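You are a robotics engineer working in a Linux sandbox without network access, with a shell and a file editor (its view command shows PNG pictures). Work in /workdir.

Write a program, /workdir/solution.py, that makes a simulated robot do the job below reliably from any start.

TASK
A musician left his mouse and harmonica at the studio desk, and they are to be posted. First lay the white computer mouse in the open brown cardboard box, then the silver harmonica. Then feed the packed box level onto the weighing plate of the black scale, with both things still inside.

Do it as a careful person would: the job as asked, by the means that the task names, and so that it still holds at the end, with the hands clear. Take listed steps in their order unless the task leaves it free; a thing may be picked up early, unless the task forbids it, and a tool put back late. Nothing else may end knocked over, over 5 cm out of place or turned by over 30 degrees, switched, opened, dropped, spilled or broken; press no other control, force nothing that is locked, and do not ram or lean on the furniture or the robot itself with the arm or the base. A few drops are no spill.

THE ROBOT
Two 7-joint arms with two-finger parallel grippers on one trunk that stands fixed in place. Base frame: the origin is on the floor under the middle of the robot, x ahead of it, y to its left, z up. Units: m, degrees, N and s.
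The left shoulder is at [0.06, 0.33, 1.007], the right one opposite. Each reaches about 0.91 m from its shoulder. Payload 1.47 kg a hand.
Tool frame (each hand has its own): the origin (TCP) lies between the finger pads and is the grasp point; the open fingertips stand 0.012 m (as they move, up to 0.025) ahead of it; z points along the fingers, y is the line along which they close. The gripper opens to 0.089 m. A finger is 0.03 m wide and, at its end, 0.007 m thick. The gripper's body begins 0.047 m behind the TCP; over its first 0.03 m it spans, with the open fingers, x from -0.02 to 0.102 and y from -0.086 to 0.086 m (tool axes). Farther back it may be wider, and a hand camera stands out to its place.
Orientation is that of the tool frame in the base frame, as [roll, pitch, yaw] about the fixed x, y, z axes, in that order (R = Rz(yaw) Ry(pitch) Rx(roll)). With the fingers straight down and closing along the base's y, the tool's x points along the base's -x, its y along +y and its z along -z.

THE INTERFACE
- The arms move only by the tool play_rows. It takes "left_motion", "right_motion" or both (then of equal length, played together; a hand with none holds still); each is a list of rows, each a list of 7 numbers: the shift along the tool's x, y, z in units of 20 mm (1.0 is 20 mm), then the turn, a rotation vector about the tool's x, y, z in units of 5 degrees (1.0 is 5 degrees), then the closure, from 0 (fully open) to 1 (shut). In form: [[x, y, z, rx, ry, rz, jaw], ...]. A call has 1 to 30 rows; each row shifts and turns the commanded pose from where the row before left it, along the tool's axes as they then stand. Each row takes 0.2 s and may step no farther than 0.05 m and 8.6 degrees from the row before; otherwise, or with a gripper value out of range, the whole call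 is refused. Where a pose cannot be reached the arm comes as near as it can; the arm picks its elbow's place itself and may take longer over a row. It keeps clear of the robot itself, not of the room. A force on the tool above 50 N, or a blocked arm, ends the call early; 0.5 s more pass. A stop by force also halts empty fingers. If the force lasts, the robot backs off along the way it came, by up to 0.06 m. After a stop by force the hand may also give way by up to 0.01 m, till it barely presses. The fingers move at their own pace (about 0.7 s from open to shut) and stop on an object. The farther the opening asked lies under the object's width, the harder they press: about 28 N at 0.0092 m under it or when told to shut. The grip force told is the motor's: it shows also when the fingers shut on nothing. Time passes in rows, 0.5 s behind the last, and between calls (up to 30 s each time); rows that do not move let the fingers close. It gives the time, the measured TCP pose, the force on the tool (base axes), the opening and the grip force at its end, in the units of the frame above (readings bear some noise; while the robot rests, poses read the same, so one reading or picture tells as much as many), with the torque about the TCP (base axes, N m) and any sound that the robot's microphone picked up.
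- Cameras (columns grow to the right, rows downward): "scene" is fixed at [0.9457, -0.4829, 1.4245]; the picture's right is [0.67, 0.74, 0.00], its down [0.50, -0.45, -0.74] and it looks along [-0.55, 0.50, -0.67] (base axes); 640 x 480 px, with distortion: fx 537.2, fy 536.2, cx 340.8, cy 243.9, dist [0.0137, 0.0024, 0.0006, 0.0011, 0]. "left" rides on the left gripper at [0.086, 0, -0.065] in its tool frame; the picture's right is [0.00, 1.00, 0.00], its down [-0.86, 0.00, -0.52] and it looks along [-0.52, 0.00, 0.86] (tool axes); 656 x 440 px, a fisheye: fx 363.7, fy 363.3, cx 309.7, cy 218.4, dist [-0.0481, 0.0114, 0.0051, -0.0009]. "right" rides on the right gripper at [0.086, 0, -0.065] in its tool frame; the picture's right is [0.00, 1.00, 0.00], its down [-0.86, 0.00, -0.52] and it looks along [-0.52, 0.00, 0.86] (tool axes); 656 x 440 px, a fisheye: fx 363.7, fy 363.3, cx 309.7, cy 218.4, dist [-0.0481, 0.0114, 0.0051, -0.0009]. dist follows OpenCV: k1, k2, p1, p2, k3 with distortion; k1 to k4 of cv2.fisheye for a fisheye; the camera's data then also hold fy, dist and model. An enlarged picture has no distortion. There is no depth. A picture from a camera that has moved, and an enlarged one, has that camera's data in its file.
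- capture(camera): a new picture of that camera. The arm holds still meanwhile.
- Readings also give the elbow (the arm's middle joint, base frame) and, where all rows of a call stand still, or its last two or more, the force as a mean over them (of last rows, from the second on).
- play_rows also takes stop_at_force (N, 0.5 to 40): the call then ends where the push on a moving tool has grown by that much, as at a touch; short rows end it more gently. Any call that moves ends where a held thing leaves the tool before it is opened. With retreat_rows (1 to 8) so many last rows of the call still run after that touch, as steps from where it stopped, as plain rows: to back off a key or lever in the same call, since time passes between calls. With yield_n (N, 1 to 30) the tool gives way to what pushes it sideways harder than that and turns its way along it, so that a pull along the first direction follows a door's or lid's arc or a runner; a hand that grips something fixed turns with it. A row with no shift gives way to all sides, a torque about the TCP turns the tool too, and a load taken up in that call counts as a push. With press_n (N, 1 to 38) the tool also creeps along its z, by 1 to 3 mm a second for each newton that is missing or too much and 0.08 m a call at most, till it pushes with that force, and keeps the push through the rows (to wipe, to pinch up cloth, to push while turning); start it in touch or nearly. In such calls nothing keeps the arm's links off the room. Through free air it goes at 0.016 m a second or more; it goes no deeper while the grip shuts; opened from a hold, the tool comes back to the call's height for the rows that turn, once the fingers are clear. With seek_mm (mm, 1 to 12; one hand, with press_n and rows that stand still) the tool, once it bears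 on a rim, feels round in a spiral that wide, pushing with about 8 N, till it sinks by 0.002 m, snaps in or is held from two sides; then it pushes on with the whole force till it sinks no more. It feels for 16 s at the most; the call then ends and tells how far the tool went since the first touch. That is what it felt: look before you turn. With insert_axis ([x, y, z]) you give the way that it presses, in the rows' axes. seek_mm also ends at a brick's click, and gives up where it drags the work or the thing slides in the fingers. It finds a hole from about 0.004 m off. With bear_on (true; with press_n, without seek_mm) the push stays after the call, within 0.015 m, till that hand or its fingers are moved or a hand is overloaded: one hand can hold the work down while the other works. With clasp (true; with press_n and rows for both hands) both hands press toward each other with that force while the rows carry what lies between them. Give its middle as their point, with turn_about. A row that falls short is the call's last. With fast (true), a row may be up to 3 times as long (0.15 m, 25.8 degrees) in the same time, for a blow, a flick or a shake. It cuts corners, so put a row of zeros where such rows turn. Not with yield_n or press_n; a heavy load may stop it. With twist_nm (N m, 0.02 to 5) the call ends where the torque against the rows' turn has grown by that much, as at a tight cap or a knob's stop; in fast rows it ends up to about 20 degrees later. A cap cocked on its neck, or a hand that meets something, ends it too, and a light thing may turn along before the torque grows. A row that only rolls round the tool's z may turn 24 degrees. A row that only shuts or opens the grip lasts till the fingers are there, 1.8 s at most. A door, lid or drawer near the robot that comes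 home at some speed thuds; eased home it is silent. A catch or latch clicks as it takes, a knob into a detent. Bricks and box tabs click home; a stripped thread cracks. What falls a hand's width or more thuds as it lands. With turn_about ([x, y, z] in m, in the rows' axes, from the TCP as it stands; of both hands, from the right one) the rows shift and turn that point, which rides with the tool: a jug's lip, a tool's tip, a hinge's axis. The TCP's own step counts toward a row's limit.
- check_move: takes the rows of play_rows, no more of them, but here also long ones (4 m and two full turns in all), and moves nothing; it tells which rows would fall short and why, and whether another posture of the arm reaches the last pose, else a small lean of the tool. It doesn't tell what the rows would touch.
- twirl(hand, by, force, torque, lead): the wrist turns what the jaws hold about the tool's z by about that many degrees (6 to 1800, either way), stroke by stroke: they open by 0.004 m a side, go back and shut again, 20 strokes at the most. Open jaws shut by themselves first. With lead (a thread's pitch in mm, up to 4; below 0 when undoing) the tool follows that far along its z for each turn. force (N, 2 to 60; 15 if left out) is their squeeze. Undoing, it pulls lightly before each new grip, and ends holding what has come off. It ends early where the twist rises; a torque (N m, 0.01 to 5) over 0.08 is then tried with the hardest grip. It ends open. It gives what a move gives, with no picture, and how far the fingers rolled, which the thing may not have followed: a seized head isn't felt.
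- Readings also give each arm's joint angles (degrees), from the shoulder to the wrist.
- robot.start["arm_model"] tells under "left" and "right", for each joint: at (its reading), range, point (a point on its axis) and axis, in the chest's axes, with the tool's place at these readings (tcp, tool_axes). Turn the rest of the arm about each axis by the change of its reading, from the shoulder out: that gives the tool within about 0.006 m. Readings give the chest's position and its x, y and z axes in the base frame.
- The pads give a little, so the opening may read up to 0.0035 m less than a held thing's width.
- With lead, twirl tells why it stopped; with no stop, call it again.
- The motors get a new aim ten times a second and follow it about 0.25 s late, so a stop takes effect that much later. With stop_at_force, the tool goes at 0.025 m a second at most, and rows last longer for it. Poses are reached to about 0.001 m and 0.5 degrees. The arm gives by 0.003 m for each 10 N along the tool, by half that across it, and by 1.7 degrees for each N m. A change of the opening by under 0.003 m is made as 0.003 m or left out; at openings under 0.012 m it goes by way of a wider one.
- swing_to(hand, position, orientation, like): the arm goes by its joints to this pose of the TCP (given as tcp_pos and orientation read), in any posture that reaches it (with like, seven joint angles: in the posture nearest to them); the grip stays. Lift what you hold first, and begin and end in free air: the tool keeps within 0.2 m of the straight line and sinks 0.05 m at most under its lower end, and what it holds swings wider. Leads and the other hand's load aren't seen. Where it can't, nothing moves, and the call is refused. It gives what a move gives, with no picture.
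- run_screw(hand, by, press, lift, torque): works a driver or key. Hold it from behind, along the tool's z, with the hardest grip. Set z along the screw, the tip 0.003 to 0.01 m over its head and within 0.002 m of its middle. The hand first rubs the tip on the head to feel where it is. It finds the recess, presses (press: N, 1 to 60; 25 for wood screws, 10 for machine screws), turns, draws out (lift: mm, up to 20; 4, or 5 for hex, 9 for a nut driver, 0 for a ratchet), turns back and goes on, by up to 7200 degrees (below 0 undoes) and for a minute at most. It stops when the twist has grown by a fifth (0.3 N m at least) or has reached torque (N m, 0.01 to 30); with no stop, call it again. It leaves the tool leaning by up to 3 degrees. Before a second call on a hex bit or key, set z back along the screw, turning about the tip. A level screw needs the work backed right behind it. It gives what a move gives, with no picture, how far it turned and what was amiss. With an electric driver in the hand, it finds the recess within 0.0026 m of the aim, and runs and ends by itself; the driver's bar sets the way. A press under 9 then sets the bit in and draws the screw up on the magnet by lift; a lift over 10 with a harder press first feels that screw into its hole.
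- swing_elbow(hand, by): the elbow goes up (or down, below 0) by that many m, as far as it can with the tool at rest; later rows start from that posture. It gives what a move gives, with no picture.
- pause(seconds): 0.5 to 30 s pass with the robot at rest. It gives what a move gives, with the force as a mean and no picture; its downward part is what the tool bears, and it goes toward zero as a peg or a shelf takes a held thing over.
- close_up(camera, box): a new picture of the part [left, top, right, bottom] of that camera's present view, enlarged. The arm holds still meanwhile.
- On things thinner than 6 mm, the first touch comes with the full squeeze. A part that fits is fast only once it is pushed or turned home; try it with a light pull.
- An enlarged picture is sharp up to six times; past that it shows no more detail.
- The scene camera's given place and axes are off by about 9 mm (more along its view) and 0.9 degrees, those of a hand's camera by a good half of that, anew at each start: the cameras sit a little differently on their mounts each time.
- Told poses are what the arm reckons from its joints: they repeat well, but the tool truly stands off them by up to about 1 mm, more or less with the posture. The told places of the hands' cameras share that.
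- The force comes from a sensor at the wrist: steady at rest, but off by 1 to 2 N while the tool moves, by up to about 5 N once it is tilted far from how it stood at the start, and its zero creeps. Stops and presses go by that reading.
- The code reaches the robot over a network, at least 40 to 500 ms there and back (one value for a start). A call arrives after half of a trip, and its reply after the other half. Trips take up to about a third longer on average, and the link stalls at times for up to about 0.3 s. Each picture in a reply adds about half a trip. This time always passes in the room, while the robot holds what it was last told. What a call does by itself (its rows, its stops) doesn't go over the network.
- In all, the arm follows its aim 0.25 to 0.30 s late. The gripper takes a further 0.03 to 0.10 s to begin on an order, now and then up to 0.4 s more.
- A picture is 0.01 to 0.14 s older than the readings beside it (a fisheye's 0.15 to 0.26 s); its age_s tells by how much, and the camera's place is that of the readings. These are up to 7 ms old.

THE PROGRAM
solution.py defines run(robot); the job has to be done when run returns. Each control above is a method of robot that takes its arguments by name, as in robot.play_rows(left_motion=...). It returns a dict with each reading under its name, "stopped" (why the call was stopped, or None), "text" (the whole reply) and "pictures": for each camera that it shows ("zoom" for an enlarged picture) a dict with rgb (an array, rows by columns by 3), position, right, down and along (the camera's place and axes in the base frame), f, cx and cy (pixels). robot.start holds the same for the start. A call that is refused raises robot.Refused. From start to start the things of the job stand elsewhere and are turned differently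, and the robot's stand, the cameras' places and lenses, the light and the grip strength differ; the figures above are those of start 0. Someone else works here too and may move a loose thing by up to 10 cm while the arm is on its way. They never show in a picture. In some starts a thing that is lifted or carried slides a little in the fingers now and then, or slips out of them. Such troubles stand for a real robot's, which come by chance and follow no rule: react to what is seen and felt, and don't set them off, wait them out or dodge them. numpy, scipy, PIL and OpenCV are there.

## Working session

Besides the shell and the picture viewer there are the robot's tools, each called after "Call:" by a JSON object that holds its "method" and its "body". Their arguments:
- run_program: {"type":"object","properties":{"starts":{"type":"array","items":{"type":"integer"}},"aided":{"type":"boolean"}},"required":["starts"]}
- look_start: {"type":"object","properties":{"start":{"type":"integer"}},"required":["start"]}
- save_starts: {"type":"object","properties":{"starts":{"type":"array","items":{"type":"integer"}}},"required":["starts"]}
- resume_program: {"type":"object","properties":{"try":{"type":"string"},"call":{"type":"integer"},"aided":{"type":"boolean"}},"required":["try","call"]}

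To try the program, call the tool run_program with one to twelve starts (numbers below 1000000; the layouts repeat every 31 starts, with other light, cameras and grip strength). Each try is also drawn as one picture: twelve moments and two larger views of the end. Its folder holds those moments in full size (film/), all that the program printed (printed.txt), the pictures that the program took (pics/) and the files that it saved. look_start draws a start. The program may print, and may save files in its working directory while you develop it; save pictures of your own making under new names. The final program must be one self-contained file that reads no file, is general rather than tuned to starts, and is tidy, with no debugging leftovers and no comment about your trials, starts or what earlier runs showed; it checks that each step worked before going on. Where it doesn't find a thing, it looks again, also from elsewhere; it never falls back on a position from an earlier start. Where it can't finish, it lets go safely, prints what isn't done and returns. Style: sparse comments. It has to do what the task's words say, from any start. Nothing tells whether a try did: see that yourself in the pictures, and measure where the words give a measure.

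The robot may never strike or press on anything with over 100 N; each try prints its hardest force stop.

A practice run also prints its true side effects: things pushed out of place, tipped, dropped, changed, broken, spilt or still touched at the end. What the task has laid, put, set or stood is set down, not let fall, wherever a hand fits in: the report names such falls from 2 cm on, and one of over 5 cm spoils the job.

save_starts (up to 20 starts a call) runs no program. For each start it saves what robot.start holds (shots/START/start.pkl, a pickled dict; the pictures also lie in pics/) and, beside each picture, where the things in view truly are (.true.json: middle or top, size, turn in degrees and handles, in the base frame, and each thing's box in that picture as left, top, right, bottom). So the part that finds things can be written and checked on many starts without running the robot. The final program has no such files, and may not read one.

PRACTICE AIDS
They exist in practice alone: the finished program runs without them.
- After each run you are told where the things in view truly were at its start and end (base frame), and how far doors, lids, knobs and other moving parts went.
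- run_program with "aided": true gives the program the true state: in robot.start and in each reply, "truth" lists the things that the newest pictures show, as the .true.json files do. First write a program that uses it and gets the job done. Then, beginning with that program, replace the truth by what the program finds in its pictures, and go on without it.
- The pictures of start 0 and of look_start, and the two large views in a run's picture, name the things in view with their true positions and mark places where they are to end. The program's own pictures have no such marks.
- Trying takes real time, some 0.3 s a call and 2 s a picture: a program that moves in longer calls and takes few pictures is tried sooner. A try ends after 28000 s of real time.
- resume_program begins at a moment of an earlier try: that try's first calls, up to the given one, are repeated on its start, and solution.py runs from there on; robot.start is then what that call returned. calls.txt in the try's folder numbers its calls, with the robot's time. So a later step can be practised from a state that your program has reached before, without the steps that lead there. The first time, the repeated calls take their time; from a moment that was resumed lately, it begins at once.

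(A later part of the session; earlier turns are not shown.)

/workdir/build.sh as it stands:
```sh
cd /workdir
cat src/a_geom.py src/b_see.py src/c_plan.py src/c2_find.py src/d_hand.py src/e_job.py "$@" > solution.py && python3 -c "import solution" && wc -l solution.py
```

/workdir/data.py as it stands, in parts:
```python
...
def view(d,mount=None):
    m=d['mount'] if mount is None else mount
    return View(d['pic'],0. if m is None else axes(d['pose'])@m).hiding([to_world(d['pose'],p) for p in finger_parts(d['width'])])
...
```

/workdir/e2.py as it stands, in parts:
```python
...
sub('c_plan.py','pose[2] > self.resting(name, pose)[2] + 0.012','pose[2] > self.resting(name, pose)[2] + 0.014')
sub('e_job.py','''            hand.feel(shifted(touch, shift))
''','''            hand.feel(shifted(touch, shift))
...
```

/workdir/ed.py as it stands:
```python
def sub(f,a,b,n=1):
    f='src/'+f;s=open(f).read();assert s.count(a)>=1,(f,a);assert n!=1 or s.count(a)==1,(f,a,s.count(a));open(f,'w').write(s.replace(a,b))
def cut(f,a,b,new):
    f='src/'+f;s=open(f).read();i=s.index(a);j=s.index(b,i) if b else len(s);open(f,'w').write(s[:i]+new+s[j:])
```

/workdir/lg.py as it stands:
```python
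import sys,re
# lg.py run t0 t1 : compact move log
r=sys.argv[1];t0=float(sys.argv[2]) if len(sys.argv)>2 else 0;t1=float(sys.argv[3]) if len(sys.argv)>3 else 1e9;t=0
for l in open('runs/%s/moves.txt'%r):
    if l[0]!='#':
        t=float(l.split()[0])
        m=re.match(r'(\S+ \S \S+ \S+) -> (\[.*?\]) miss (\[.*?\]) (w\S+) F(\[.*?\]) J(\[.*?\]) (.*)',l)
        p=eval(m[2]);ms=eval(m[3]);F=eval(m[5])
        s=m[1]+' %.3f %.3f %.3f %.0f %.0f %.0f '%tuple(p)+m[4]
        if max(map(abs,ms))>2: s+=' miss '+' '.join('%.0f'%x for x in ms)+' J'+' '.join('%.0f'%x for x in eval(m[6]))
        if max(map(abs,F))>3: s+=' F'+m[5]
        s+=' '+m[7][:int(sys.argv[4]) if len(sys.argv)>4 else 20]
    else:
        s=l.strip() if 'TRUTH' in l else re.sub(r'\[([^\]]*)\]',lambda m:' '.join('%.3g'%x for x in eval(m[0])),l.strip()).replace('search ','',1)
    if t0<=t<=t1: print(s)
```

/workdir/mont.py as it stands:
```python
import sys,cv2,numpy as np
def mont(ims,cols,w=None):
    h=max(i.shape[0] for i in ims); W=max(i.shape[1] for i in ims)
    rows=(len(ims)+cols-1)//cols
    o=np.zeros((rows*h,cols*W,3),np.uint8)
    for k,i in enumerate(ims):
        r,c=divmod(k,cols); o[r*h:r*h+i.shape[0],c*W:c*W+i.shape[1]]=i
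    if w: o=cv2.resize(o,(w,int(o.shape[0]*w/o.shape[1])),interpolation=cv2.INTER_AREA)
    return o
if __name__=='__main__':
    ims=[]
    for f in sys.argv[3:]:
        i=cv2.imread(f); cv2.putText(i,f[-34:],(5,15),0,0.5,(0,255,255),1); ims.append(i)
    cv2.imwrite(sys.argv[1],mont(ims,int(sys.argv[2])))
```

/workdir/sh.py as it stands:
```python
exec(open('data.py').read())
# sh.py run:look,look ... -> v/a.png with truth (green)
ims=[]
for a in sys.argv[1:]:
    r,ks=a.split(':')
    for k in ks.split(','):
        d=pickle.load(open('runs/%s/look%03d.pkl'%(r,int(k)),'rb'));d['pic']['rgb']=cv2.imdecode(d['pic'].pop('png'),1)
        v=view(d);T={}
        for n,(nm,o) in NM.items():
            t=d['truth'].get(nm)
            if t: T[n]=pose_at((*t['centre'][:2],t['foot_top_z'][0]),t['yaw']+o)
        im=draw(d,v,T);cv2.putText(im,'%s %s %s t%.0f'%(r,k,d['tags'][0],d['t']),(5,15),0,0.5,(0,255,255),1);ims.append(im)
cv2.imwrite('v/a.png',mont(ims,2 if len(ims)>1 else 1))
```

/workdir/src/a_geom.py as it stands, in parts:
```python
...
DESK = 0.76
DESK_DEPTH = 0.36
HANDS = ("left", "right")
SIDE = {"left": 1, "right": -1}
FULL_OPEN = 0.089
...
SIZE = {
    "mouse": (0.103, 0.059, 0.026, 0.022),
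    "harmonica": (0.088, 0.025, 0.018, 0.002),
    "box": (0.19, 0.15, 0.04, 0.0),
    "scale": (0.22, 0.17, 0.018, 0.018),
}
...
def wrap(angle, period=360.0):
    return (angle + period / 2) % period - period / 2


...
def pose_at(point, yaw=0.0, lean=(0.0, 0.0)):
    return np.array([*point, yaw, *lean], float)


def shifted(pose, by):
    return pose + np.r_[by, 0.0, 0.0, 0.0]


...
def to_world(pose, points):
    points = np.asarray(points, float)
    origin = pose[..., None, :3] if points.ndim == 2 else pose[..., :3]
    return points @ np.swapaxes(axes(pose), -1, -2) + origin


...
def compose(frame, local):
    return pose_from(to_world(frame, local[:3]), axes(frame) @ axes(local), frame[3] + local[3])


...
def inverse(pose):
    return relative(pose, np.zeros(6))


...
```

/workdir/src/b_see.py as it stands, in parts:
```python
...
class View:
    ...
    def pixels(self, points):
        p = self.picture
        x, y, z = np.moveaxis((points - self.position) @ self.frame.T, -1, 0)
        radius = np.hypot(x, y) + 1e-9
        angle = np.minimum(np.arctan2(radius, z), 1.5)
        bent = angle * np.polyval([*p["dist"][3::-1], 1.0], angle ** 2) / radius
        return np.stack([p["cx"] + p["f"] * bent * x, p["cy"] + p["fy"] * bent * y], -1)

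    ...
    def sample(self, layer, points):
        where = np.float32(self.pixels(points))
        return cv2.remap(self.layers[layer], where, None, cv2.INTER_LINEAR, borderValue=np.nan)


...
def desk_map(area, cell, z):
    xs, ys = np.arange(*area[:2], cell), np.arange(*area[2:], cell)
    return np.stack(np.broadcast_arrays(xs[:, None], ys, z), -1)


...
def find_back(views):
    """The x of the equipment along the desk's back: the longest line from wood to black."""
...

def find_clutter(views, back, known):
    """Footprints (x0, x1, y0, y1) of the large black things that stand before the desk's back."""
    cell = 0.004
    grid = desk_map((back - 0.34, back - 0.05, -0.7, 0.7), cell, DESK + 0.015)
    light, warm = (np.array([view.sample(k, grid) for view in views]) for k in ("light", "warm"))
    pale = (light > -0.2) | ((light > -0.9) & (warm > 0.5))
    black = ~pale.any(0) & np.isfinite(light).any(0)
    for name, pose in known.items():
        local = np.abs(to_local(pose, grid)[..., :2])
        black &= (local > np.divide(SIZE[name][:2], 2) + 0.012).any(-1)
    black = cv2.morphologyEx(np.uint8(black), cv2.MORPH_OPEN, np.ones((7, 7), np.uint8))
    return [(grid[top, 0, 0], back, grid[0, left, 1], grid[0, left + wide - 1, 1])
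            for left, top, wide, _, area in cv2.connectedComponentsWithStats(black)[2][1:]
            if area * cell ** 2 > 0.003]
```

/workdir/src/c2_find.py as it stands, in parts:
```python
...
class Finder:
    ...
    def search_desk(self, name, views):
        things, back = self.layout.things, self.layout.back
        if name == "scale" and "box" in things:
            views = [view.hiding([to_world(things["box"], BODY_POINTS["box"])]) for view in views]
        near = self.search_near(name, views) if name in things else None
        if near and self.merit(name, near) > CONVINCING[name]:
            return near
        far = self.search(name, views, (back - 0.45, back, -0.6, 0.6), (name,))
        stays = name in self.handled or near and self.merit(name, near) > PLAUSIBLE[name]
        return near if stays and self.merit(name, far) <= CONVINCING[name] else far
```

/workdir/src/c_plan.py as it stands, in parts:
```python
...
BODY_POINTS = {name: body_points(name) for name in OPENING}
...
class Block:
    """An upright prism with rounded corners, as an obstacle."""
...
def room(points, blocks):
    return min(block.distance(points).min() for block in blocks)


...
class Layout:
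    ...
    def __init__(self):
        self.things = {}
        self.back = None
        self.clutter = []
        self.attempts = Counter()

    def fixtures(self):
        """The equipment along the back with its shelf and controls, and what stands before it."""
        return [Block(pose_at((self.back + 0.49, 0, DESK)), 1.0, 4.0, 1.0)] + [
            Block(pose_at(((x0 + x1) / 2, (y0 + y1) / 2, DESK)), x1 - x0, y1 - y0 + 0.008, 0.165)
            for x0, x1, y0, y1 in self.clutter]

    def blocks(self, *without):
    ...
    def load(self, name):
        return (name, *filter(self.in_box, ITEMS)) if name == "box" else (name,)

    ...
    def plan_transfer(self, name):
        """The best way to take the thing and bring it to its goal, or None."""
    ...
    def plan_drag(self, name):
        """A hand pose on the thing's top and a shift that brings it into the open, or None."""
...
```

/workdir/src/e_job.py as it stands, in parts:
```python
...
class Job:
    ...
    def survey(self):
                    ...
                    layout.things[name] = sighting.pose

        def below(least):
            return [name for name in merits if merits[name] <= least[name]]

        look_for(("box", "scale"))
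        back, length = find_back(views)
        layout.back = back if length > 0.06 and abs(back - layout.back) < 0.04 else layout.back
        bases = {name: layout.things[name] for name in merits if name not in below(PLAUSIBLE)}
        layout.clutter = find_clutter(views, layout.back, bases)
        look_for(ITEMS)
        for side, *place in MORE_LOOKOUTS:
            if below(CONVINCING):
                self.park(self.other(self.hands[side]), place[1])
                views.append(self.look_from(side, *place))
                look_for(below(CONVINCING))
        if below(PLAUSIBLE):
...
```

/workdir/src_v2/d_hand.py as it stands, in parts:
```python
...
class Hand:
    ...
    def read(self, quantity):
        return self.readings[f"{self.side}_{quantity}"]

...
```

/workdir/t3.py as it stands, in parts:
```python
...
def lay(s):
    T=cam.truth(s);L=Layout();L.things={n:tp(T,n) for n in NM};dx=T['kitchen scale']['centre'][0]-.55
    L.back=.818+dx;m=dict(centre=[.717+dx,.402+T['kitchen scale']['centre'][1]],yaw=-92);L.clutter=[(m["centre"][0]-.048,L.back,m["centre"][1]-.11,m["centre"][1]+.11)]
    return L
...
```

```bash
cd /workdir && python3 lg.py 015_start46 112 200 | grep -v travel | head -30; ls runs/015_start46/film
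```

```text
112.0 l look_from n1 0.482 0.180 1.121 -180 0 0 w0.0887 
# box search_desk look 18 0.554 -0.05 0.76 91.8 0 0 q0.88 seen1.00 ERR -4 -5 0 1
# scale search_desk look 18 0.549 -0.355 0.76 0.509 0 0 q0.90 seen1.00 ERR -1 -5 0 1
# mouse search_desk look 18 0.555 -0.021 0.763 1.59 0 0 q0.99 seen1.00 ERR -2 -4 3 1
# harmonica search_desk look 18 0.753 -0.328 0.76 118 0 0 q0.85 seen1.00 ERR -2 -3 0 -0
# TRUTH {'com': ([0.557, -0.017, 0.775], 91.0, 175), 'har': ([0.755, -0.325, 0.769], -62.0, 0), 'mai': ([0.558, -0.045, 0.78], 91.0, 0)}
130.7 r close_in n1 0.740 -0.301 0.980 -62 -21 -11 w0.0422 
132.1 r close_in n3 0.739 -0.301 0.884 -62 -21 -11 w0.0422 
# harmonica confirm look 19 0.756 -0.324 0.76 118 0 0 q0.93 seen1.00 ERR 1 1 0 0
134.0 r take n2 0.741 -0.297 0.843 -62 -21 -11 w0.0422 
137.7 r take n14 0.742 -0.297 0.793 -61 -21 -11 w0.0422 
140.9 r rise n6 0.742 -0.298 0.979 -61 -21 -12 w0.0422 
151.9 r look_from n1 0.482 -0.169 1.121 180 -0 -0 w0.0887 
# box search_desk look 22 0.554 -0.05 0.76 91.9 0 0 q0.87 seen1.00 ERR -4 -5 0 1
# scale search_desk look 22 0.548 -0.355 0.76 0.332 0 0 q0.90 seen1.00 ERR -2 -5 0 0
# mouse search_desk look 22 0.554 -0.021 0.763 1.95 0 0 q0.99 seen1.00 ERR -3 -4 3 1
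# harmonica search_desk look 22 0.805 -0.346 0.76 119 0 0 q0.84 seen1.00 ERR -2 -2 0 -1
# TRUTH {'com': ([0.557, -0.017, 0.775], 91.0, 175), 'har': ([0.807, -0.344, 0.769], -60.0, 0), 'mai': ([0.558, -0.045, 0.78], 91.0, 0)}
# box search_desk look 24 0.554 -0.05 0.76 91.7 0 0 q0.88 seen1.00 ERR -4 -5 0 1
# scale search_desk look 24 0.548 -0.355 0.76 0.404 0 0 q0.89 seen1.00 ERR -2 -5 0 0
# mouse search_desk look 24 0.554 -0.021 0.763 1.66 0 0 q0.99 seen1.00 ERR -3 -4 3 1
# harmonica search_desk look 24 0.806 -0.346 0.76 119 0 0 q0.87 seen1.00 ERR -1 -2 0 -1
# TRUTH {'com': ([0.557, -0.017, 0.775], 91.0, 175), 'har': ([0.807, -0.344, 0.769], -60.0, 0), 'mai': ([0.558, -0.045, 0.78], 91.0, 0)}
# box search_desk look 26 0.554 -0.05 0.76 91.7 0 0 q0.88 seen1.00 ERR -4 -5 0 1
# scale search_desk look 26 0.548 -0.354 0.76 0.405 0 0 q0.89 seen1.00 ERR -2 -4 0 0
# mouse search_desk look 26 0.554 -0.021 0.763 1.8 0 0 q0.99 seen1.00 ERR -3 -4 3 1
# harmonica search_desk look 26 0.806 -0.346 0.76 121 0 0 q0.87 seen1.00 ERR -1 -2 0 1
# TRUTH {'com': ([0.557, -0.017, 0.775], 91.0, 175), 'har': ([0.807, -0.344, 0.769], -60.0, 0), 'mai': ([0.558, -0.045, 0.78], 91.0, 0)}
# box search_desk look 28 0.554 -0.05 0.76 91.7 0 0 q0.88 seen1.00 ERR -4 -5 0 1
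# scale search_desk look 28 0.548 -0.354 0.76 0.427 0 0 q0.90 seen1.00 ERR -2 -4 0 0
00_0s.png
01_17s.png
02_39s.png
03_56s.png
04_74s.png
05_92s.png
06_111s.png
07_138s.png
08_164s.png
09_193s.png
10_233s.png
11_275s.png
```

View /workdir/runs/015_start46/film.png

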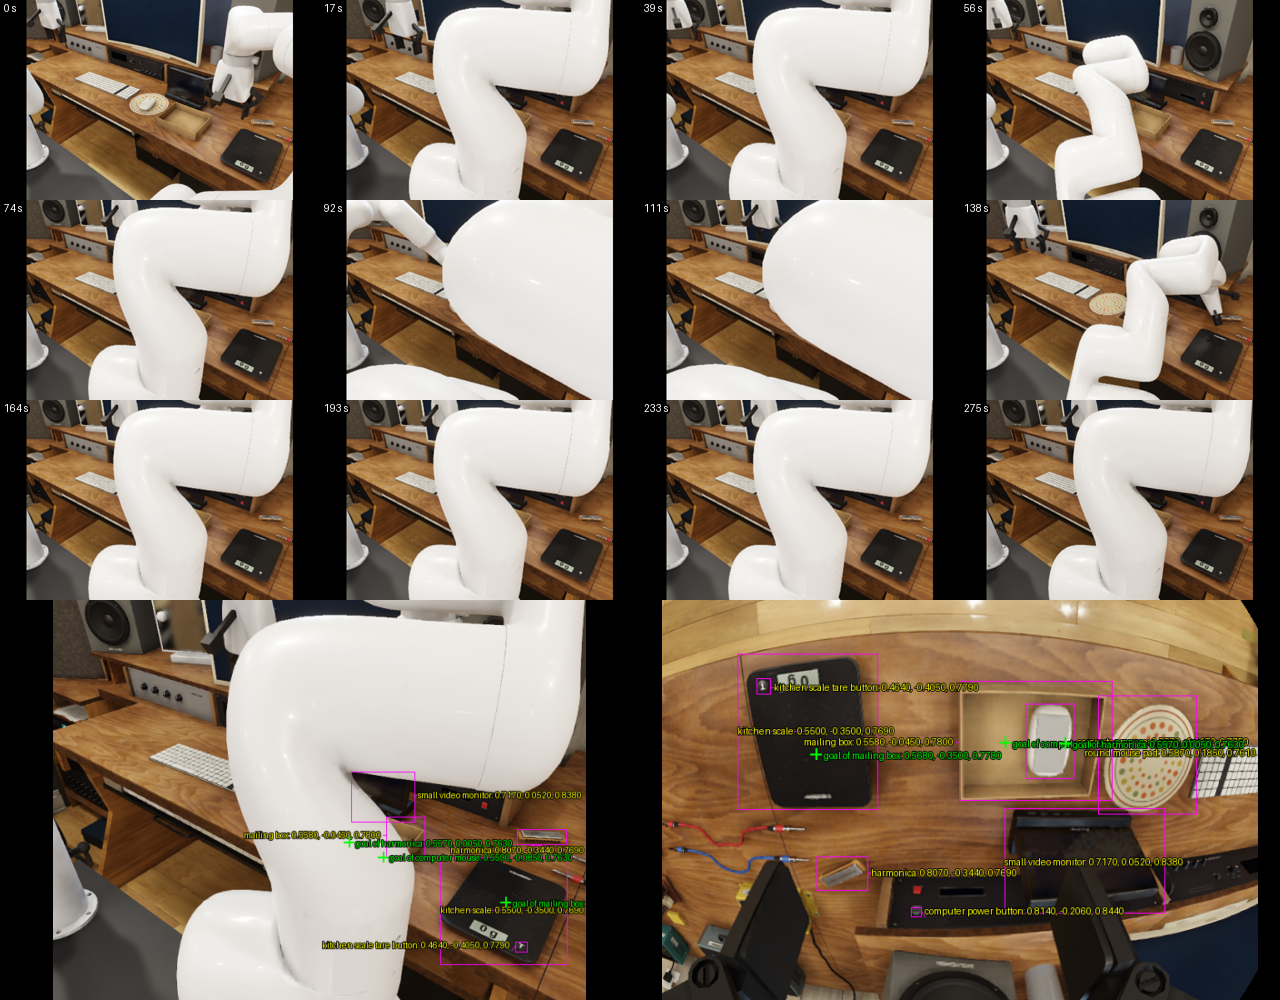

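```bash
cd /workdir && python3 sh.py 015_start46:19,20,22,23 && cat data.py && python3 - <<'E'
import json,glob
for s in (15,):
    for f in glob.glob('shots/%d/pics/*.true.json'%s):
        T=json.load(open(f))
        print(f)
        T=T if isinstance(T,list) else T.get('things',T)
        for t in T:
            print('  ',{k:t[k] for k in t if k in('name','centre','size','yaw','foot_top_z')})
E
```

```text
import pickle,glob,time,sys
exec(open('t1.py').read().split("if __name__")[0]+open('src/c_plan.py').read())
from mont import mont
def looks(run):
    out=[]
    for f in sorted(glob.glob(run+'/look*.pkl')):
        d=pickle.load(open(f,'rb'));d['pic']['rgb']=cv2.imdecode(d['pic'].pop('png'),1);d['f']=f;out.append(d)
    import os
    if os.path.exists(run+'/mounts.pkl'): M=pickle.load(open(run+'/mounts.pkl','rb'))
    else:
        M={}
        for h in HANDS:
            ds=[d for d in out if d['side']==h and d['width']>.087][:4];p=dict(ds[0]['pic']);p['rgb']=np.max([x['pic']['rgb'] for x in ds],0)
            M[h]=mount_offset(p,ds[0]['pose'])
        pickle.dump(M,open(run+'/mounts.pkl','wb'))
    for d in out: d['mount']=M[d['side']]
    return out
def view(d,mount=None):
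    m=d['mount'] if mount is None else mount
    return View(d['pic'],0. if m is None else axes(d['pose'])@m).hiding([to_world(d['pose'],p) for p in finger_parts(d['width'])])
def draw(d,v,poses,col=(0,255,0),im=None):
    im=d['pic']['rgb'][...,::-1].copy() if im is None else im
    for n,p in poses.items():
        L,W,H,R=SIZE[n]
        for q in v.pixels(to_world(p,outline(L,W,R,40,MODELS[n][2])[0])): cv2.circle(im,tuple(np.int32(np.rint(q))),1,col,-1)
    return im
RUNS=sorted(glob.glob('runs/00[67]_*'))
shots/15/pics/000_scene.true.json
   {'name': 'computer mouse', 'centre': [0.565, 0.175, 0.776], 'size': [0.059, 0.103, 0.026], 'yaw': -78.0, 'foot_top_z': [0.763, 0.789]}
   {'name': 'mailing box', 'size': [0.18, 0.14], 'yaw': 91.0}
   {'name': 'harmonica', 'centre': [0.755, -0.325, 0.769], 'size': [0.088, 0.025, 0.018], 'yaw': -62.0, 'foot_top_z': [0.76, 0.778]}
   {'name': 'mailing box', 'centre': [0.558, -0.045, 0.78], 'size': [0.19, 0.15, 0.04], 'yaw': 91.0, 'foot_top_z': [0.76, 0.8]}
   {'name': 'kitchen scale pan', 'size': [0.146, 0.14], 'yaw': -90.0}
   {'name': 'kitchen scale', 'centre': [0.55, -0.35, 0.769], 'size': [0.17, 0.22, 0.018], 'yaw': -90.0, 'foot_top_z': [0.76, 0.778]}
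   {'name': 'kitchen scale tare button', 'centre': [0.464, -0.405, 0.779]}
   {'name': 'first red patch lead plug', 'centre': [0.71, -0.423, 0.766], 'size': [0.012, 0.012, 0.062], 'yaw': -1.0, 'foot_top_z': [0.76, 0.773]}
   {'name': 'computer power button', 'centre': [0.814, -0.206, 0.844]}
   {'name': 'first blue patch lead plug', 'centre': [0.78, -0.433, 0.766], 'size': [0.012, 0.012, 0.062], 'yaw': -1.0, 'foot_top_z': [0.76, 0.773]}
   {'name': 'computer record button', 'centre': [0.814, -0.206, 0.797]}
   {'name': 'round mouse pad', 'centre': [0.587, 0.185, 0.761], 'size': [0.198, 0.198, 0.003], 'yaw': -90.0, 'foot_top_z': [0.76, 0.763]}
   {'name': 'red patch lead', 'centre': [0.73, -0.59, 0.764]}
   {'name': 'small video monitor', 'centre': [0.717, 0.052, 0.838], 'size': [0.215, 0.075, 0.157], 'yaw': -92.0, 'foot_top_z': [0.76, 0.917]}
shots/15/pics/000_right.true.json
   {'name': 'computer mouse', 'centre': [0.565, 0.175, 0.776], 'size': [0.059, 0.103, 0.026], 'yaw': -78.0, 'foot_top_z': [0.763, 0.789]}
   {'name': 'mailing box', 'size': [0.18, 0.14], 'yaw': 91.0}
   {'name': 'harmonica', 'centre': [0.755, -0.325, 0.769], 'size': [0.088, 0.025, 0.018], 'yaw': -62.0, 'foot_top_z': [0.76, 0.778]}
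   {'name': 'mailing box', 'centre': [0.558, -0.045, 0.78], 'size': [0.19, 0.15, 0.04], 'yaw': 91.0, 'foot_top_z': [0.76, 0.8]}
   {'name': 'kitchen scale pan', 'size': [0.146, 0.14], 'yaw': -90.0}
   {'name': 'kitchen scale', 'centre': [0.55, -0.35, 0.769], 'size': [0.17, 0.22, 0.018], 'yaw': -90.0, 'foot_top_z': [0.76, 0.778]}
   {'name': 'kitchen scale tare button', 'centre': [0.464, -0.405, 0.779]}
   {'name': 'first red patch lead plug', 'centre': [0.71, -0.423, 0.766], 'size': [0.012, 0.012, 0.062], 'yaw': -1.0, 'foot_top_z': [0.76, 0.773]}
   {'name': 'computer power button', 'centre': [0.814, -0.206, 0.844]}
   {'name': 'first blue patch lead plug', 'centre': [0.78, -0.433, 0.766], 'size': [0.012, 0.012, 0.062], 'yaw': -1.0, 'foot_top_z': [0.76, 0.773]}
   {'name': 'computer record button', 'centre': [0.814, -0.206, 0.797]}
   {'name': 'round mouse pad', 'centre': [0.587, 0.185, 0.761], 'size': [0.198, 0.198, 0.003], 'yaw': -90.0, 'foot_top_z': [0.76, 0.763]}
   {'name': 'red patch lead', 'centre': [0.73, -0.59, 0.764]}
   {'name': 'small video monitor', 'centre': [0.717, 0.052, 0.838], 'size': [0.215, 0.075, 0.157], 'yaw': -92.0, 'foot_top_z': [0.76, 0.917]}
shots/15/pics/000_left.true.json
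   {'name': 'computer mouse', 'centre': [0.565, 0.175, 0.776], 'size': [0.059, 0.103, 0.026], 'yaw': -78.0, 'foot_top_z': [0.763, 0.789]}
   {'name': 'mailing box', 'size': [0.18, 0.14], 'yaw': 91.0}
   {'name': 'harmonica', 'centre': [0.755, -0.325, 0.769], 'size': [0.088, 0.025, 0.018], 'yaw': -62.0, 'foot_top_z': [0.76, 0.778]}
   {'name': 'mailing box', 'centre': [0.558, -0.045, 0.78], 'size': [0.19, 0.15, 0.04], 'yaw': 91.0, 'foot_top_z': [0.76, 0.8]}
   {'name': 'kitchen scale pan', 'size': [0.146, 0.14], 'yaw': -90.0}
   {'name': 'kitchen scale', 'centre': [0.55, -0.35, 0.769], 'size': [0.17, 0.22, 0.018], 'yaw': -90.0, 'foot_top_z': [0.76, 0.778]}
   {'name': 'kitchen scale tare button', 'centre': [0.464, -0.405, 0.779]}
   {'name': 'first red patch lead plug', 'centre': [0.71, -0.423, 0.766], 'size': [0.012, 0.012, 0.062], 'yaw': -1.0, 'foot_top_z': [0.76, 0.773]}
   {'name': 'computer power button', 'centre': [0.814, -0.206, 0.844]}
   {'name': 'first blue patch lead plug', 'centre': [0.78, -0.433, 0.766], 'size': [0.012, 0.012, 0.062], 'yaw': -1.0, 'foot_top_z': [0.76, 0.773]}
   {'name': 'computer record button', 'centre': [0.814, -0.206, 0.797]}
   {'name': 'round mouse pad', 'centre': [0.587, 0.185, 0.761], 'size': [0.198, 0.198, 0.003], 'yaw': -90.0, 'foot_top_z': [0.76, 0.763]}
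   {'name': 'red patch lead', 'centre': [0.73, -0.59, 0.764]}
   {'name': 'small video monitor', 'centre': [0.717, 0.052, 0.838], 'size': [0.215, 0.075, 0.157], 'yaw': -92.0, 'foot_top_z': [0.76, 0.917]}
```

View /workdir/v/a.png

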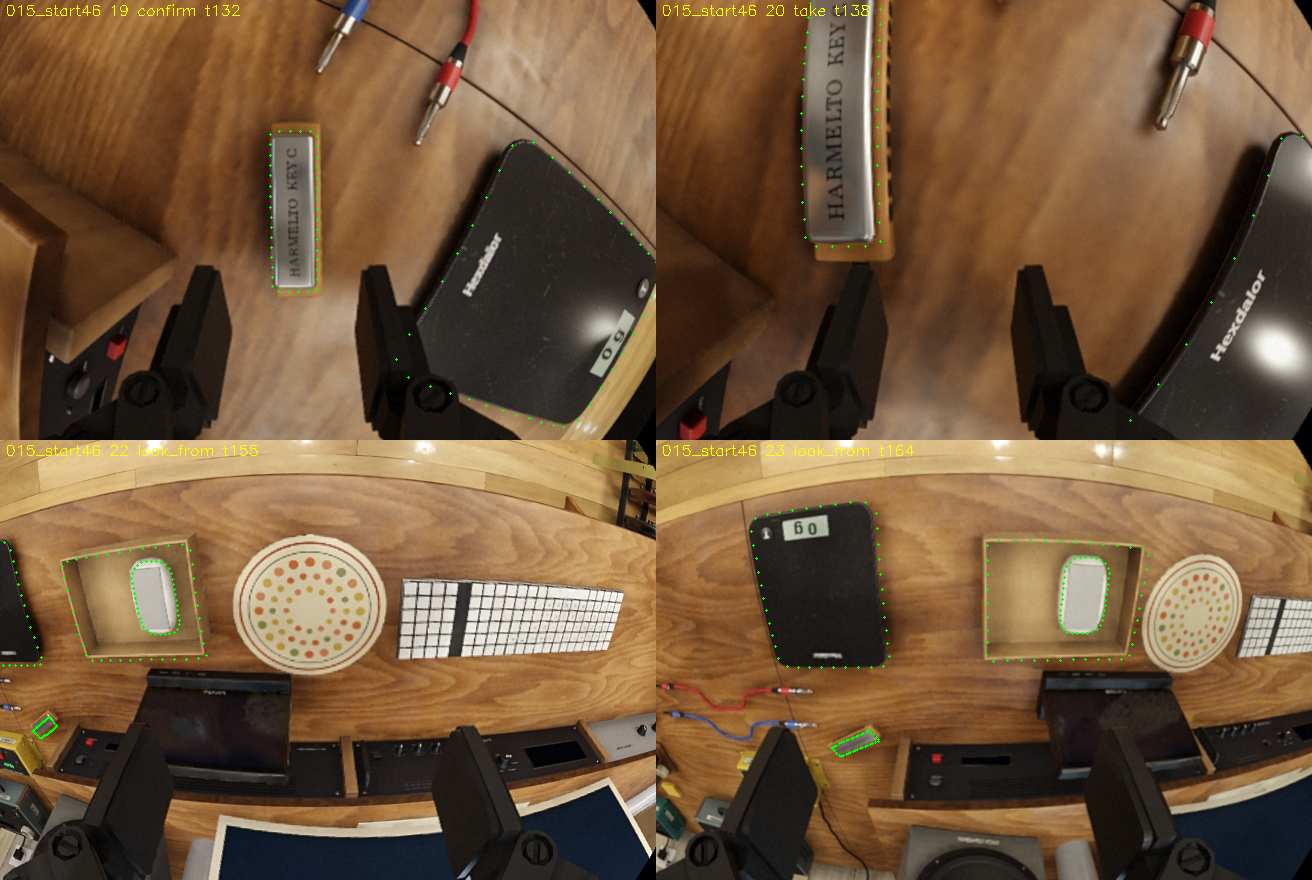

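```bash
cd /workdir && cat > t26.py <<'E'
import glob,pickle,numpy as np
seen=set()
for r in sorted(glob.glob('runs/0*_start*')):
    fs=sorted(glob.glob(r+'/look*.pkl'))
    s=int(r.split('start')[1])
    last={};gr=set()
    for f in fs:
        d=pickle.load(open(f,'rb'))
        for nm in ('computer mouse','harmonica','mailing box','kitchen scale'):
            t=d.get('truth',{}).get(nm)
            if not t or 'centre' not in t: continue
            c=np.array(t['centre'])
            if nm in last and nm not in gr:
                dd=c-last[nm][0]
                if np.linalg.norm(dd)>0.015:
                    gr.add(nm)
                    if np.linalg.norm(dd)<0.11 and abs(dd[2])<0.004 and (s,nm) not in seen:
                        seen.add((s,nm));print(r[5:],nm,last[nm][0][:2],(dd[:2]*100).round(1),'%.1f'%(np.linalg.norm(dd)*100),t['yaw']-last[nm][1],d['tags'][0])
            last[nm]=(c,t['yaw'])
E
python3 t26.py
cat > t27.py <<'E'
exec(open('t3.py').read().split("if __name__=='__main__':\n  print")[0])
for s in range(31):
    L=lay(s);sc=L.things['scale'];h=L.things['harmonica'];b=L.things['box'];m=L.things['mouse']
    print(s,'sc %.2f %.2f'%tuple(sc[:2]),'h %.3f %.3f %4.0f'%(h[0]-L.back,h[1]-sc[1],h[3]),'b %.3f %.3f %4.0f'%(b[0]-L.back,b[1]-sc[1],b[3]),'m %.3f %.3f %4.0f'%(m[0]-L.back,m[1]-sc[1],m[3]))
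E
python3 t27.py
```

```text
007_start12 harmonica [ 0.705 -0.054] [ 0.1 -4.2] 4.2 -6.0 look_from
007_start14 harmonica [ 0.673 -0.011] [ 1.4 -7.4] 7.5 0.0 confirm
007_start17 harmonica [ 0.78  -0.145] [-4.3  0. ] 4.3 0.0 look_from
007_start23 harmonica [ 0.838 -0.071] [-6.6 -6.7] 9.4 14.0 look_from
007_start26 harmonica [ 0.574 -0.208] [-4.1 -1.8] 4.5 0.0 look_from
007_start28 harmonica [ 0.767 -0.103] [-6.9  0.1] 6.9 0.0 look_from
010_start43 harmonica [ 0.705 -0.054] [ 0.1 -4.5] 4.5 0.0 look_from
010_start48 harmonica [ 0.78  -0.145] [-4.3  0. ] 4.3 0.0 look_from
010_start54 harmonica [ 0.838 -0.071] [-6.3 -6.6] 9.1 16.0 look_from
010_start57 harmonica [ 0.574 -0.208] [-3.8  1.5] 4.1 -8.0 look_from
010_start59 harmonica [ 0.767 -0.103] [-6.9  0. ] 6.9 0.0 look_from
012_start33 harmonica [ 0.676 -0.103] [ 6.1 -4.8] 7.8 -1.0 take
012_start34 computer mouse [0.515 0.225] [-4.6 -8.3] 9.5 184.0 look_from
012_start34 harmonica [ 0.593 -0.167] [ 8.2 -0.4] 8.2 -1.0 look_from
012_start36 harmonica [ 0.701 -0.121] [-2.3  0. ] 2.3 1.0 look_from
013_start20 harmonica [ 0.712 -0.069] [-4.5 -5.5] 7.1 -2.0 take
013_start29 harmonica [ 0.705 -0.128] [-7.7 -2.4] 8.1 37.0 look_from
013_start3 harmonica [ 0.593 -0.167] [10.  -0.7] 10.0 -2.0 take
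013_start4 harmonica [ 0.665 -0.29 ] [ 6.5 -1.8] 6.7 0.0 take
013_start5 harmonica [ 0.701 -0.121] [-0.2  5.5] 5.5 2.0 take
014_start37 computer mouse [0.565 0.225] [-2.3 -9.3] 9.6 5.0 look_from
014_start38 computer mouse [0.515 0.225] [-4.1 -6.4] 7.6 12.0 look_from
014_start38 harmonica [ 0.687 -0.208] [-2.6  8.4] 8.8 1.0 take
014_start39 harmonica [ 0.736 -0.274] [2.4 9.5] 9.8 0.0 take
014_start40 mailing box [ 0.463 -0.046] [ 1.4 -3.5] 3.8 18.0 look_from
014_start42 harmonica [ 0.728 -0.279] [-1.   6.4] 6.5 7.0 take
014_start44 computer mouse [0.565 0.225] [-4.6 -7.9] 9.1 168.0 look_from
014_start44 harmonica [ 0.732 -0.15 ] [ 3.4 -7.5] 8.2 0.0 take
015_start37 mailing box [0.525 0.   ] [ 0.2 -5.7] 5.7 2.0 look_from
015_start40 harmonica [ 0.681 -0.167] [-1.8 -8.7] 8.9 2.0 take
015_start46 computer mouse [0.565 0.175] [-2.8 -4.8] 5.6 184.0 look_from
015_start46 harmonica [ 0.755 -0.325] [ 5.2 -1.9] 5.5 2.0 take
015_start52 computer mouse [0.565 0.225] [ 2.7 -5.6] 6.2 170.0 look_from
0 sc 0.55 -0.25 h -0.098 0.207   88 b -0.257 0.334  -85 m -0.253 0.525   12
1 sc 0.55 -0.30 h -0.098 0.104   97 b -0.316 0.238   29 m -0.253 0.525   12
2 sc 0.55 -0.25 h -0.142 0.147  -59 b -0.295 0.240   74 m -0.253 0.525   12
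3 sc 0.50 -0.30 h -0.175 0.133   17 b -0.268 0.270  -90 m -0.253 0.525   12
4 sc 0.50 -0.30 h -0.103 0.010  140 b -0.309 0.238  -27 m -0.253 0.525   12
5 sc 0.50 -0.30 h -0.067 0.179    6 b -0.294 0.256  -64 m -0.253 0.525   12
6 sc 0.55 -0.30 h -0.073 0.155 -106 b -0.293 0.301  -88 m -0.253 0.525   12
7 sc 0.50 -0.30 h -0.081 0.092   63 b -0.303 0.309  123 m -0.253 0.525   12
8 sc 0.55 -0.30 h -0.082 0.026 -178 b -0.290 0.226  -34 m -0.253 0.525   12
9 sc 0.50 -0.35 h -0.087 0.183  135 b -0.305 0.305  -43 m -0.253 0.525   12
10 sc 0.50 -0.30 h -0.096 0.063  -18 b -0.269 0.308  -96 m -0.253 0.525   12
11 sc 0.55 -0.30 h -0.090 0.021 -173 b -0.284 0.229  153 m -0.253 0.525   12
12 sc 0.55 -0.30 h -0.113 0.246  -21 b -0.253 0.217   86 m -0.253 0.525   12
13 sc 0.55 -0.30 h -0.083 0.146   77 b -0.320 0.298   74 m -0.253 0.525   12
14 sc 0.55 -0.25 h -0.145 0.239  -32 b -0.314 0.279  -12 m -0.253 0.525   12
15 sc 0.55 -0.35 h -0.063 0.025  -62 b -0.260 0.305   91 m -0.253 0.525   12
16 sc 0.55 -0.25 h -0.056 0.114   46 b -0.291 0.300  160 m -0.253 0.525   12
17 sc 0.55 -0.25 h -0.038 0.105   57 b -0.279 0.232 -119 m -0.253 0.525   12
18 sc 0.55 -0.30 h -0.065 0.139 -168 b -0.309 0.214  -12 m -0.253 0.525   12
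19 sc 0.55 -0.35 h -0.155 0.185 -126 b -0.313 0.281   -1 m -0.253 0.525   12
20 sc 0.50 -0.25 h -0.056 0.181  144 b -0.316 0.263   35 m -0.253 0.525   12
21 sc 0.55 -0.30 h -0.148 0.136  166 b -0.273 0.296 -123 m -0.253 0.525   12
22 sc 0.50 -0.30 h -0.102 0.103   60 b -0.283 0.313  180 m -0.253 0.525   12
23 sc 0.60 -0.15 h -0.030 0.079  -73 b -0.298 0.238    9 m -0.253 0.525   12
24 sc 0.55 -0.30 h -0.145 0.203  -55 b -0.268 0.270  -90 m -0.253 0.525   12
25 sc 0.50 -0.35 h -0.080 0.097 -112 b -0.307 0.300  -64 m -0.253 0.525   12
26 sc 0.35 -0.30 h -0.044 0.092 -124 b -0.295 0.215  -10 m -0.253 0.525   12
27 sc 0.55 -0.30 h -0.104 0.170   69 b -0.272 0.229   71 m -0.253 0.525   12
28 sc 0.55 -0.30 h -0.051 0.197 -143 b -0.321 0.274   80 m -0.253 0.525   12
29 sc 0.50 -0.35 h -0.063 0.222   41 b -0.257 0.204  -96 m -0.253 0.525   12
30 sc 0.55 -0.30 h -0.090 0.148    6 b -0.297 0.297   87 m -0.253 0.525   12
```

```bash
cd /workdir && cat > t28.py <<'E'
exec(open('t3.py').read().split("if __name__=='__main__':\n  print")[0])
import sys
def cases():
    rng=np.random.default_rng(1)
    for s in range(31):
        for k in range(14):
            L=lay(s);sc=L.things['scale'];a=rng.uniform(0,6.283);r=rng.uniform(.05,.1)
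            h=shifted(L.things['harmonica'],(r*np.cos(a),r*np.sin(a),0))
            P=to_world(h,BODY_POINTS['harmonica'])
            true=[Block(pose_at((L.back+.5,sc[1]+.08+1,DESK)),1,2,.1),Block(L.things['scale'],*SIZE['scale']),Block(L.things['box'],*SIZE['box']),L.fixtures()[-1],
              Block(pose_at((sc[0]+.16,sc[1]-.173,DESK)),.012,.26,.012),Block(pose_at((sc[0]+.23,sc[1]-.183,DESK)),.012,.26,.012),Block(pose_at((sc[0]+.35,sc[1]-.13,DESK)),.1,.09,.05)]
            if room(P,true)<0.008: continue
            L.things['harmonica']=h
            if hasattr(L,'recesses'): L.recesses=[(-0.7,sc[1]+0.045)]
            yield s,k,L
def go(L):
    out=[]
    P=L.plan_transfer('mouse');L.things['mouse']=compose(P.end,inverse(P.hold.grip))
    n='harmonica'
    for k in range(3):
        if L.plan_transfer(n): return 'ok'+'D'*k
        d=L.plan_drag(n)
        if not d: return 'FAIL'
        L.things[n]=shifted(L.things[n],d[2])
    return 'FAIL3'
if __name__=='__main__':
    par=int(sys.argv[1]);C=Counter()
    for i,(s,k,L) in enumerate(cases()):
        if i%2!=par: continue
        h=L.things['harmonica'].copy();r=go(L);C[r]+=1
        if r[0]=='F': print(s,k,r,'h %.3f %.3f %4.0f'%(h[0]-L.back,h[1]-L.things['scale'][1],wrap(h[3],180)),'abs %.3f %.3f'%tuple(h[:2]))
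    print(C)
E
(OMP_NUM_THREADS=1 timeout 550 python3 t28.py 0 > o0.txt & OMP_NUM_THREADS=1 timeout 550 python3 t28.py 1 > o1.txt; wait); cat o0.txt o1.txt
```

```text
8 5 FAIL h 0.004 0.000    2 abs 0.822 -0.300
23 2 FAIL h -0.001 -0.011  -73 abs 0.867 -0.161
23 10 FAIL h 0.009 -0.001  -73 abs 0.877 -0.151
25 9 FAIL h -0.016 0.029   68 abs 0.752 -0.321
Counter({'ok': 85, 'okD': 14, 'FAIL': 4})
Counter({'ok': 82, 'okD': 21})
```

```bash
cd /workdir && cat sets.py; cat > t29.py <<'E'
exec(open('data.py').read())
ims=[]
for r in ('015_start46','010_start54','010_start57','015_start39'):
    ds=[]
    for f in sorted(glob.glob('runs/%s/look*.pkl'%r)):
        d=pickle.load(open(f,'rb'))
        if d['tags'][0]=='look_from': d['pic']['rgb']=cv2.imdecode(d['pic'].pop('png'),1);ds.append(d)
        if len(ds)==2: break
    sc=[d['truth']['kitchen scale']['centre'] for d in ds if 'kitchen scale' in d['truth']][0];back=sc[0]+.268
    for d in ds:
        v=view(d);g=desk_map((back-.1,back+.2,sc[1]-.25,sc[1]+1.05),0.002,DESK)
        im=cv2.remap(d['pic']['rgb'],np.float32(v.pixels(g)),None,1)[...,::-1].copy()
        im[~np.isfinite(v.sample('light',g))]=(255,0,255)
        im[50,::4]=(0,255,0);im[75,::4]=(0,255,0);im[::4,125]=(0,255,255);im[::4,165]=(0,255,255)
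        ims.append(im[::-1,::-1].copy())
cv2.imwrite('v/a.png',mont(ims,2))
E
python3 t29.py
```

```text
exec(open('data.py').read());exec(open('src/c2_find.py').read())
def load(r,k):
    d=pickle.load(open('%s/look%03d.pkl'%(r,k),'rb'));d['pic']['rgb']=cv2.imdecode(d['pic'].pop('png'),1);return d
def sets():
    out=[]
    for r in sorted(glob.glob('runs/01[345]_*')):
        for l in open(r+'/moves.txt'):
            if l.startswith('# SET'):
                _,_,name,n,back,p=l.split(None,5);n=int(n);out.append((r,name,list(range(n,n+6)),float(back),np.array(eval(p))))
    for s,name,ks in ((37,'mouse',range(12,18)),(38,'mouse',range(12,18)),(39,'mouse',(12,13)),(40,'mouse',(12,13)),(33,'harmonica',(25,26)),(35,'harmonica',(21,22))):
        r='runs/012_start%d'%s;out.append((r,name,list(ks),load(r,9)['truth']['kitchen scale']['centre'][0]+.268,None))
    return out
if __name__=='__main__':
    for r,name,ks,back,p in sets():
        T=load(r,ks[-1])['truth'];t=T[NM[name][0]];b=tp(T,'box')
        print(r[5:],name,ks[0],t['centre'],t['yaw'],t['tilt'],np.round(to_local(b,np.array(t['centre']))[:2],3))
```

View /workdir/v/a.png

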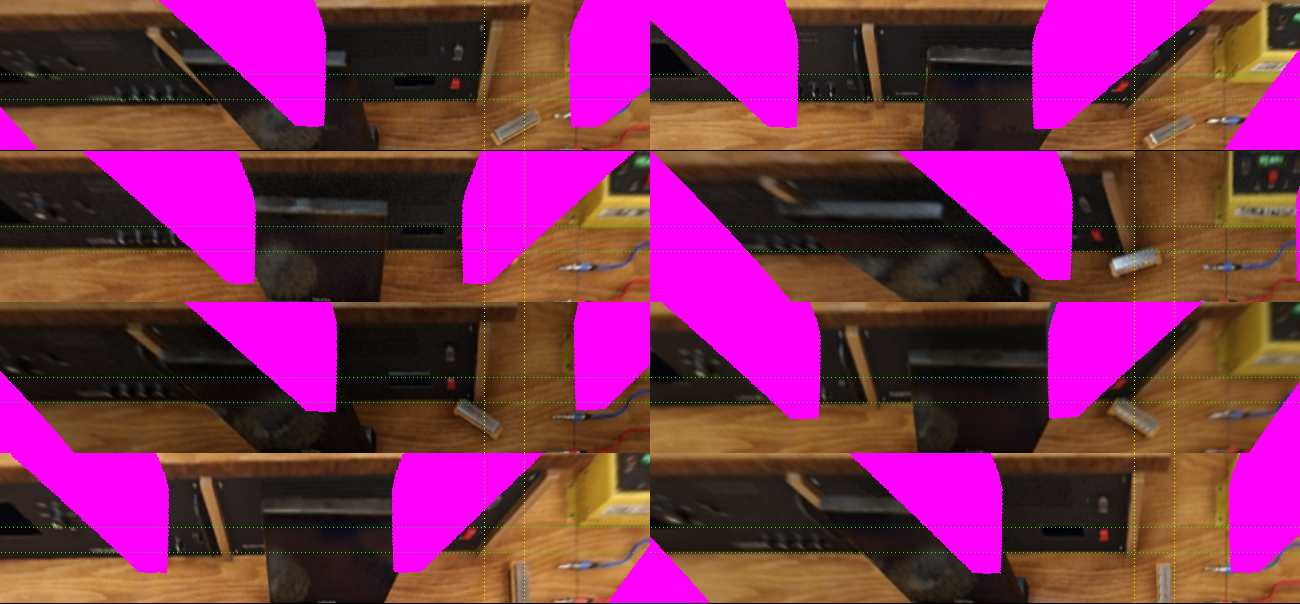

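```bash
cd /workdir && cat ed.py && rm -rf src_v3 && cp -r src src_v3 && python3 - <<'E'
exec(open('ed.py').read())
s=open('src/b_see.py').read()
i=s.index('def find_clutter')
s=s[:i]+'''def black_map(views, area, cell, z):
    """A grid over the area, and where on it every view shows black."""
    grid = desk_map(area, cell, z)
    light, warm = (np.array([view.sample(k, grid) for view in views]) for k in ("light", "warm"))
    pale = (light > -0.2) | ((light > -0.9) & (warm > 0.5))
    return grid, ~pale.any(0) & np.isfinite(light).any(0)


def find_back_end(views, back):
    """The y at which the equipment along the back ends on the right, with its shelf."""
    grid, black = black_map(views, (back + 0.01, back + 0.04, -0.7, 0.7), 0.004, DESK)
    band = np.convolve(black.mean(0), np.ones(10) / 10, "same") > 0.6
    return grid[0, band.argmax(), 1] - SHELF_OVERHANG


def find_clutter(views, back, known):
    """Footprints (x0, x1, y0, y1) of the large black things that stand before the desk's back."""
    cell = 0.004
    grid, black = black_map(views, (back - 0.34, back - 0.05, -0.7, 0.7), cell, DESK + 0.015)
'''+s[s.index('    for name, pose in known.items():'):]
open('src/b_see.py','w').write(s)
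s=open('src/a_geom.py').read().replace('DESK_DEPTH = 0.36\n','DESK_DEPTH = 0.36\nSHELF_OVERHANG = 0.08\n');open('src/a_geom.py','w').write(s)
E
cat > t30.py <<'E'
exec(open('data.py').read())
o=[]
for r in sorted(glob.glob('runs/01[0-5]_*')):
    ds=[]
    for f in sorted(glob.glob(r+'/look*.pkl')):
        d=pickle.load(open(f,'rb'))
        if d['tags'][0]=='look_from': d['pic']['rgb']=cv2.imdecode(d['pic'].pop('png'),1);ds.append(d)
        if len(ds)==2: break
    if len(ds)<2: continue
    sc=[d['truth']['kitchen scale']['centre'] for d in ds if 'kitchen scale' in d['truth']][0];back=sc[0]+.268
    vs=[view(d) for d in ds];b,l=find_back(vs);b=b if abs(b-back)<.04 else back
    o.append('%s:%.0f'%(r.split('start')[1],1000*(find_back_end(vs,b)-sc[1])))
print(' '.join(o))
E
python3 t30.py
```

```text
def sub(f,a,b,n=1):
    f='src/'+f;s=open(f).read();assert s.count(a)>=1,(f,a);assert n!=1 or s.count(a)==1,(f,a,s.count(a));open(f,'w').write(s.replace(a,b))
def cut(f,a,b,new):
    f='src/'+f;s=open(f).read();i=s.index(a);j=s.index(b,i) if b else len(s);open(f,'w').write(s[:i]+new+s[j:])
31:34 32:36 43:28 45:34 47:30 48:30 49:52 51:38 54:42 57:40 59:36 60:38 33:38 34:32 35:28 36:40 37:28 38:32 39:32 40:30 0:34 1:32 14:30 18:36 2:34 20:30 29:34 3:32 4:64 5:28 6:32 7:28 36:40 37:28 38:32 39:32 40:30 41:40 42:32 44:28 32:36 37:28 38:32 39:36 40:30 45:30 46:34 50:38 52:44 53:40
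```

```bash
cd /workdir && sed -i "s/for r in ('015_start46'.*/for r in ('013_start4','010_start49','015_start52'):/" t29.py && python3 t29.py
```

```text
(no output)
```

View /workdir/v/a.png

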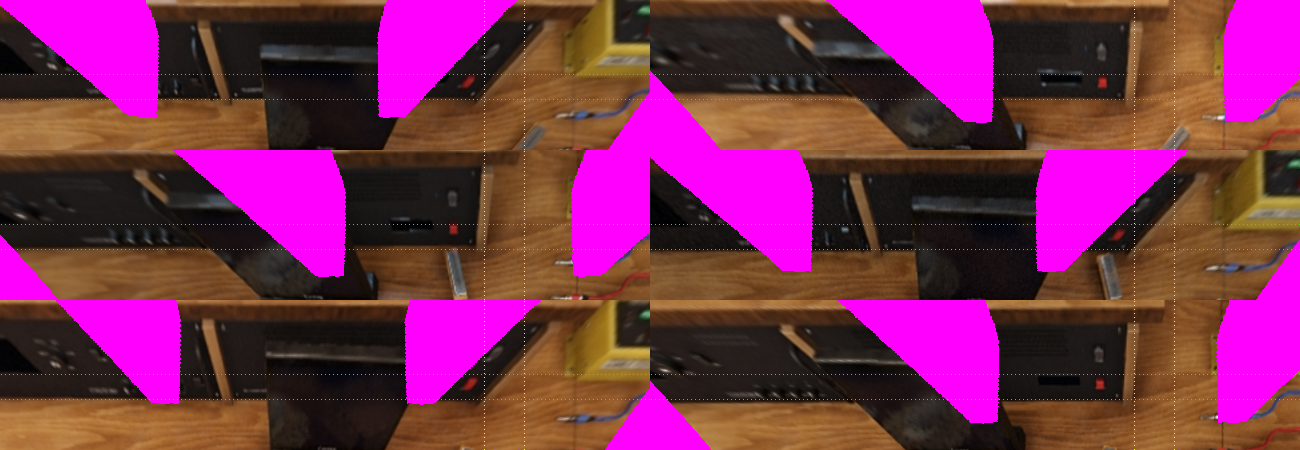

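```bash
cd /workdir && python3 - <<'E'
exec(open('ed.py').read())
sub('b_see.py','"same") > 0.6','"same") > 0.25')
sub('a_geom.py','SHELF_OVERHANG = 0.08','SHELF_OVERHANG = 0.062')
sub('c_plan.py','''        self.back = None
''','''        self.back = None
        self.back_end = -1.0
''')
sub('c_plan.py','''        return [Block(pose_at((self.back + 0.49, 0, DESK)), 1.0, 4.0, 1.0)] + [
            Block(pose_at(((x0 + x1) / 2, (y0 + y1) / 2, DESK)), x1 - x0, y1 - y0 + 0.008, 0.165)
            for x0, x1, y0, y1 in self.clutter]
''','''        spans = [(self.back - 0.01, 2.0, self.back_end, 2.0, 1.0),
                 (self.back + 0.065, 2.0, -2.0, 2.0, 1.0)]
        spans += [(x0, x1, y0 - 0.004, y1 + 0.004, 0.165) for x0, x1, y0, y1 in self.clutter]
        return [Block(pose_at(((x0 + x1) / 2, (y0 + y1) / 2, DESK)), x1 - x0, y1 - y0, height)
                for x0, x1, y0, y1, height in spans]
''')
sub('e_job.py','''        bases = {name''','''        layout.back_end = find_back_end(views, layout.back)
        bases = {name''')
sub('c2_find.py','(back - 0.45, back, -0.6, 0.6)','(back - 0.45, back + 0.04, -0.6, 0.6)')
E
python3 t30.py; sed -i "s/if hasattr(L,'recesses'): .*/L.back_end=sc[1]+0.034/" t28.py
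(OMP_NUM_THREADS=1 timeout 550 python3 t28.py 0 > o0.txt & OMP_NUM_THREADS=1 timeout 550 python3 t28.py 1 > o1.txt; wait); cat o0.txt o1.txt
```

```text
31:-324 32:-322 43:30 45:36 47:32 48:-344 49:-358 51:40 54:-348 57:-346 59:42 60:-328 33:-312 34:34 35:34 36:-346 37:30 38:34 39:-346 40:28 0:36 1:-350 14:-324 18:30 2:36 20:32 29:-344 3:-354 4:42 5:30 6:-326 7:30 36:-350 37:30 38:34 39:-346 40:28 41:-330 42:-294 44:34 32:-330 37:30 38:34 39:-342 40:28 45:-328 46:-364 50:-320 52:-326 53:-322
Counter({'ok': 89, 'okD': 14})
Counter({'ok': 85, 'okD': 18})
```

```bash
cd /workdir && python3 - <<'E'
exec(open('ed.py').read())
cut('b_see.py','    band = np.convolve','\n\ndef find_clutter','''    step = np.correlate(black.mean(0), np.repeat((-1.0, 1.0), 35), "valid")
    return grid[0, 35 + step.argmax(), 1] - SHELF_OVERHANG
''')
sub('a_geom.py','SHELF_OVERHANG = 0.062','SHELF_OVERHANG = 0.075')
E
python3 t30.py
```

```text
31:31 32:25 43:25 45:31 47:27 48:31 49:45 51:35 54:35 57:29 59:29 60:27 33:35 34:29 35:25 36:25 37:25 38:29 39:25 40:23 0:31 1:29 14:31 18:25 2:31 20:27 29:35 3:29 4:45 5:25 6:29 7:21 36:25 37:25 38:29 39:25 40:19 41:37 42:29 44:29 32:25 37:25 38:29 39:25 40:23 45:31 46:39 50:39 52:45 53:41
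```

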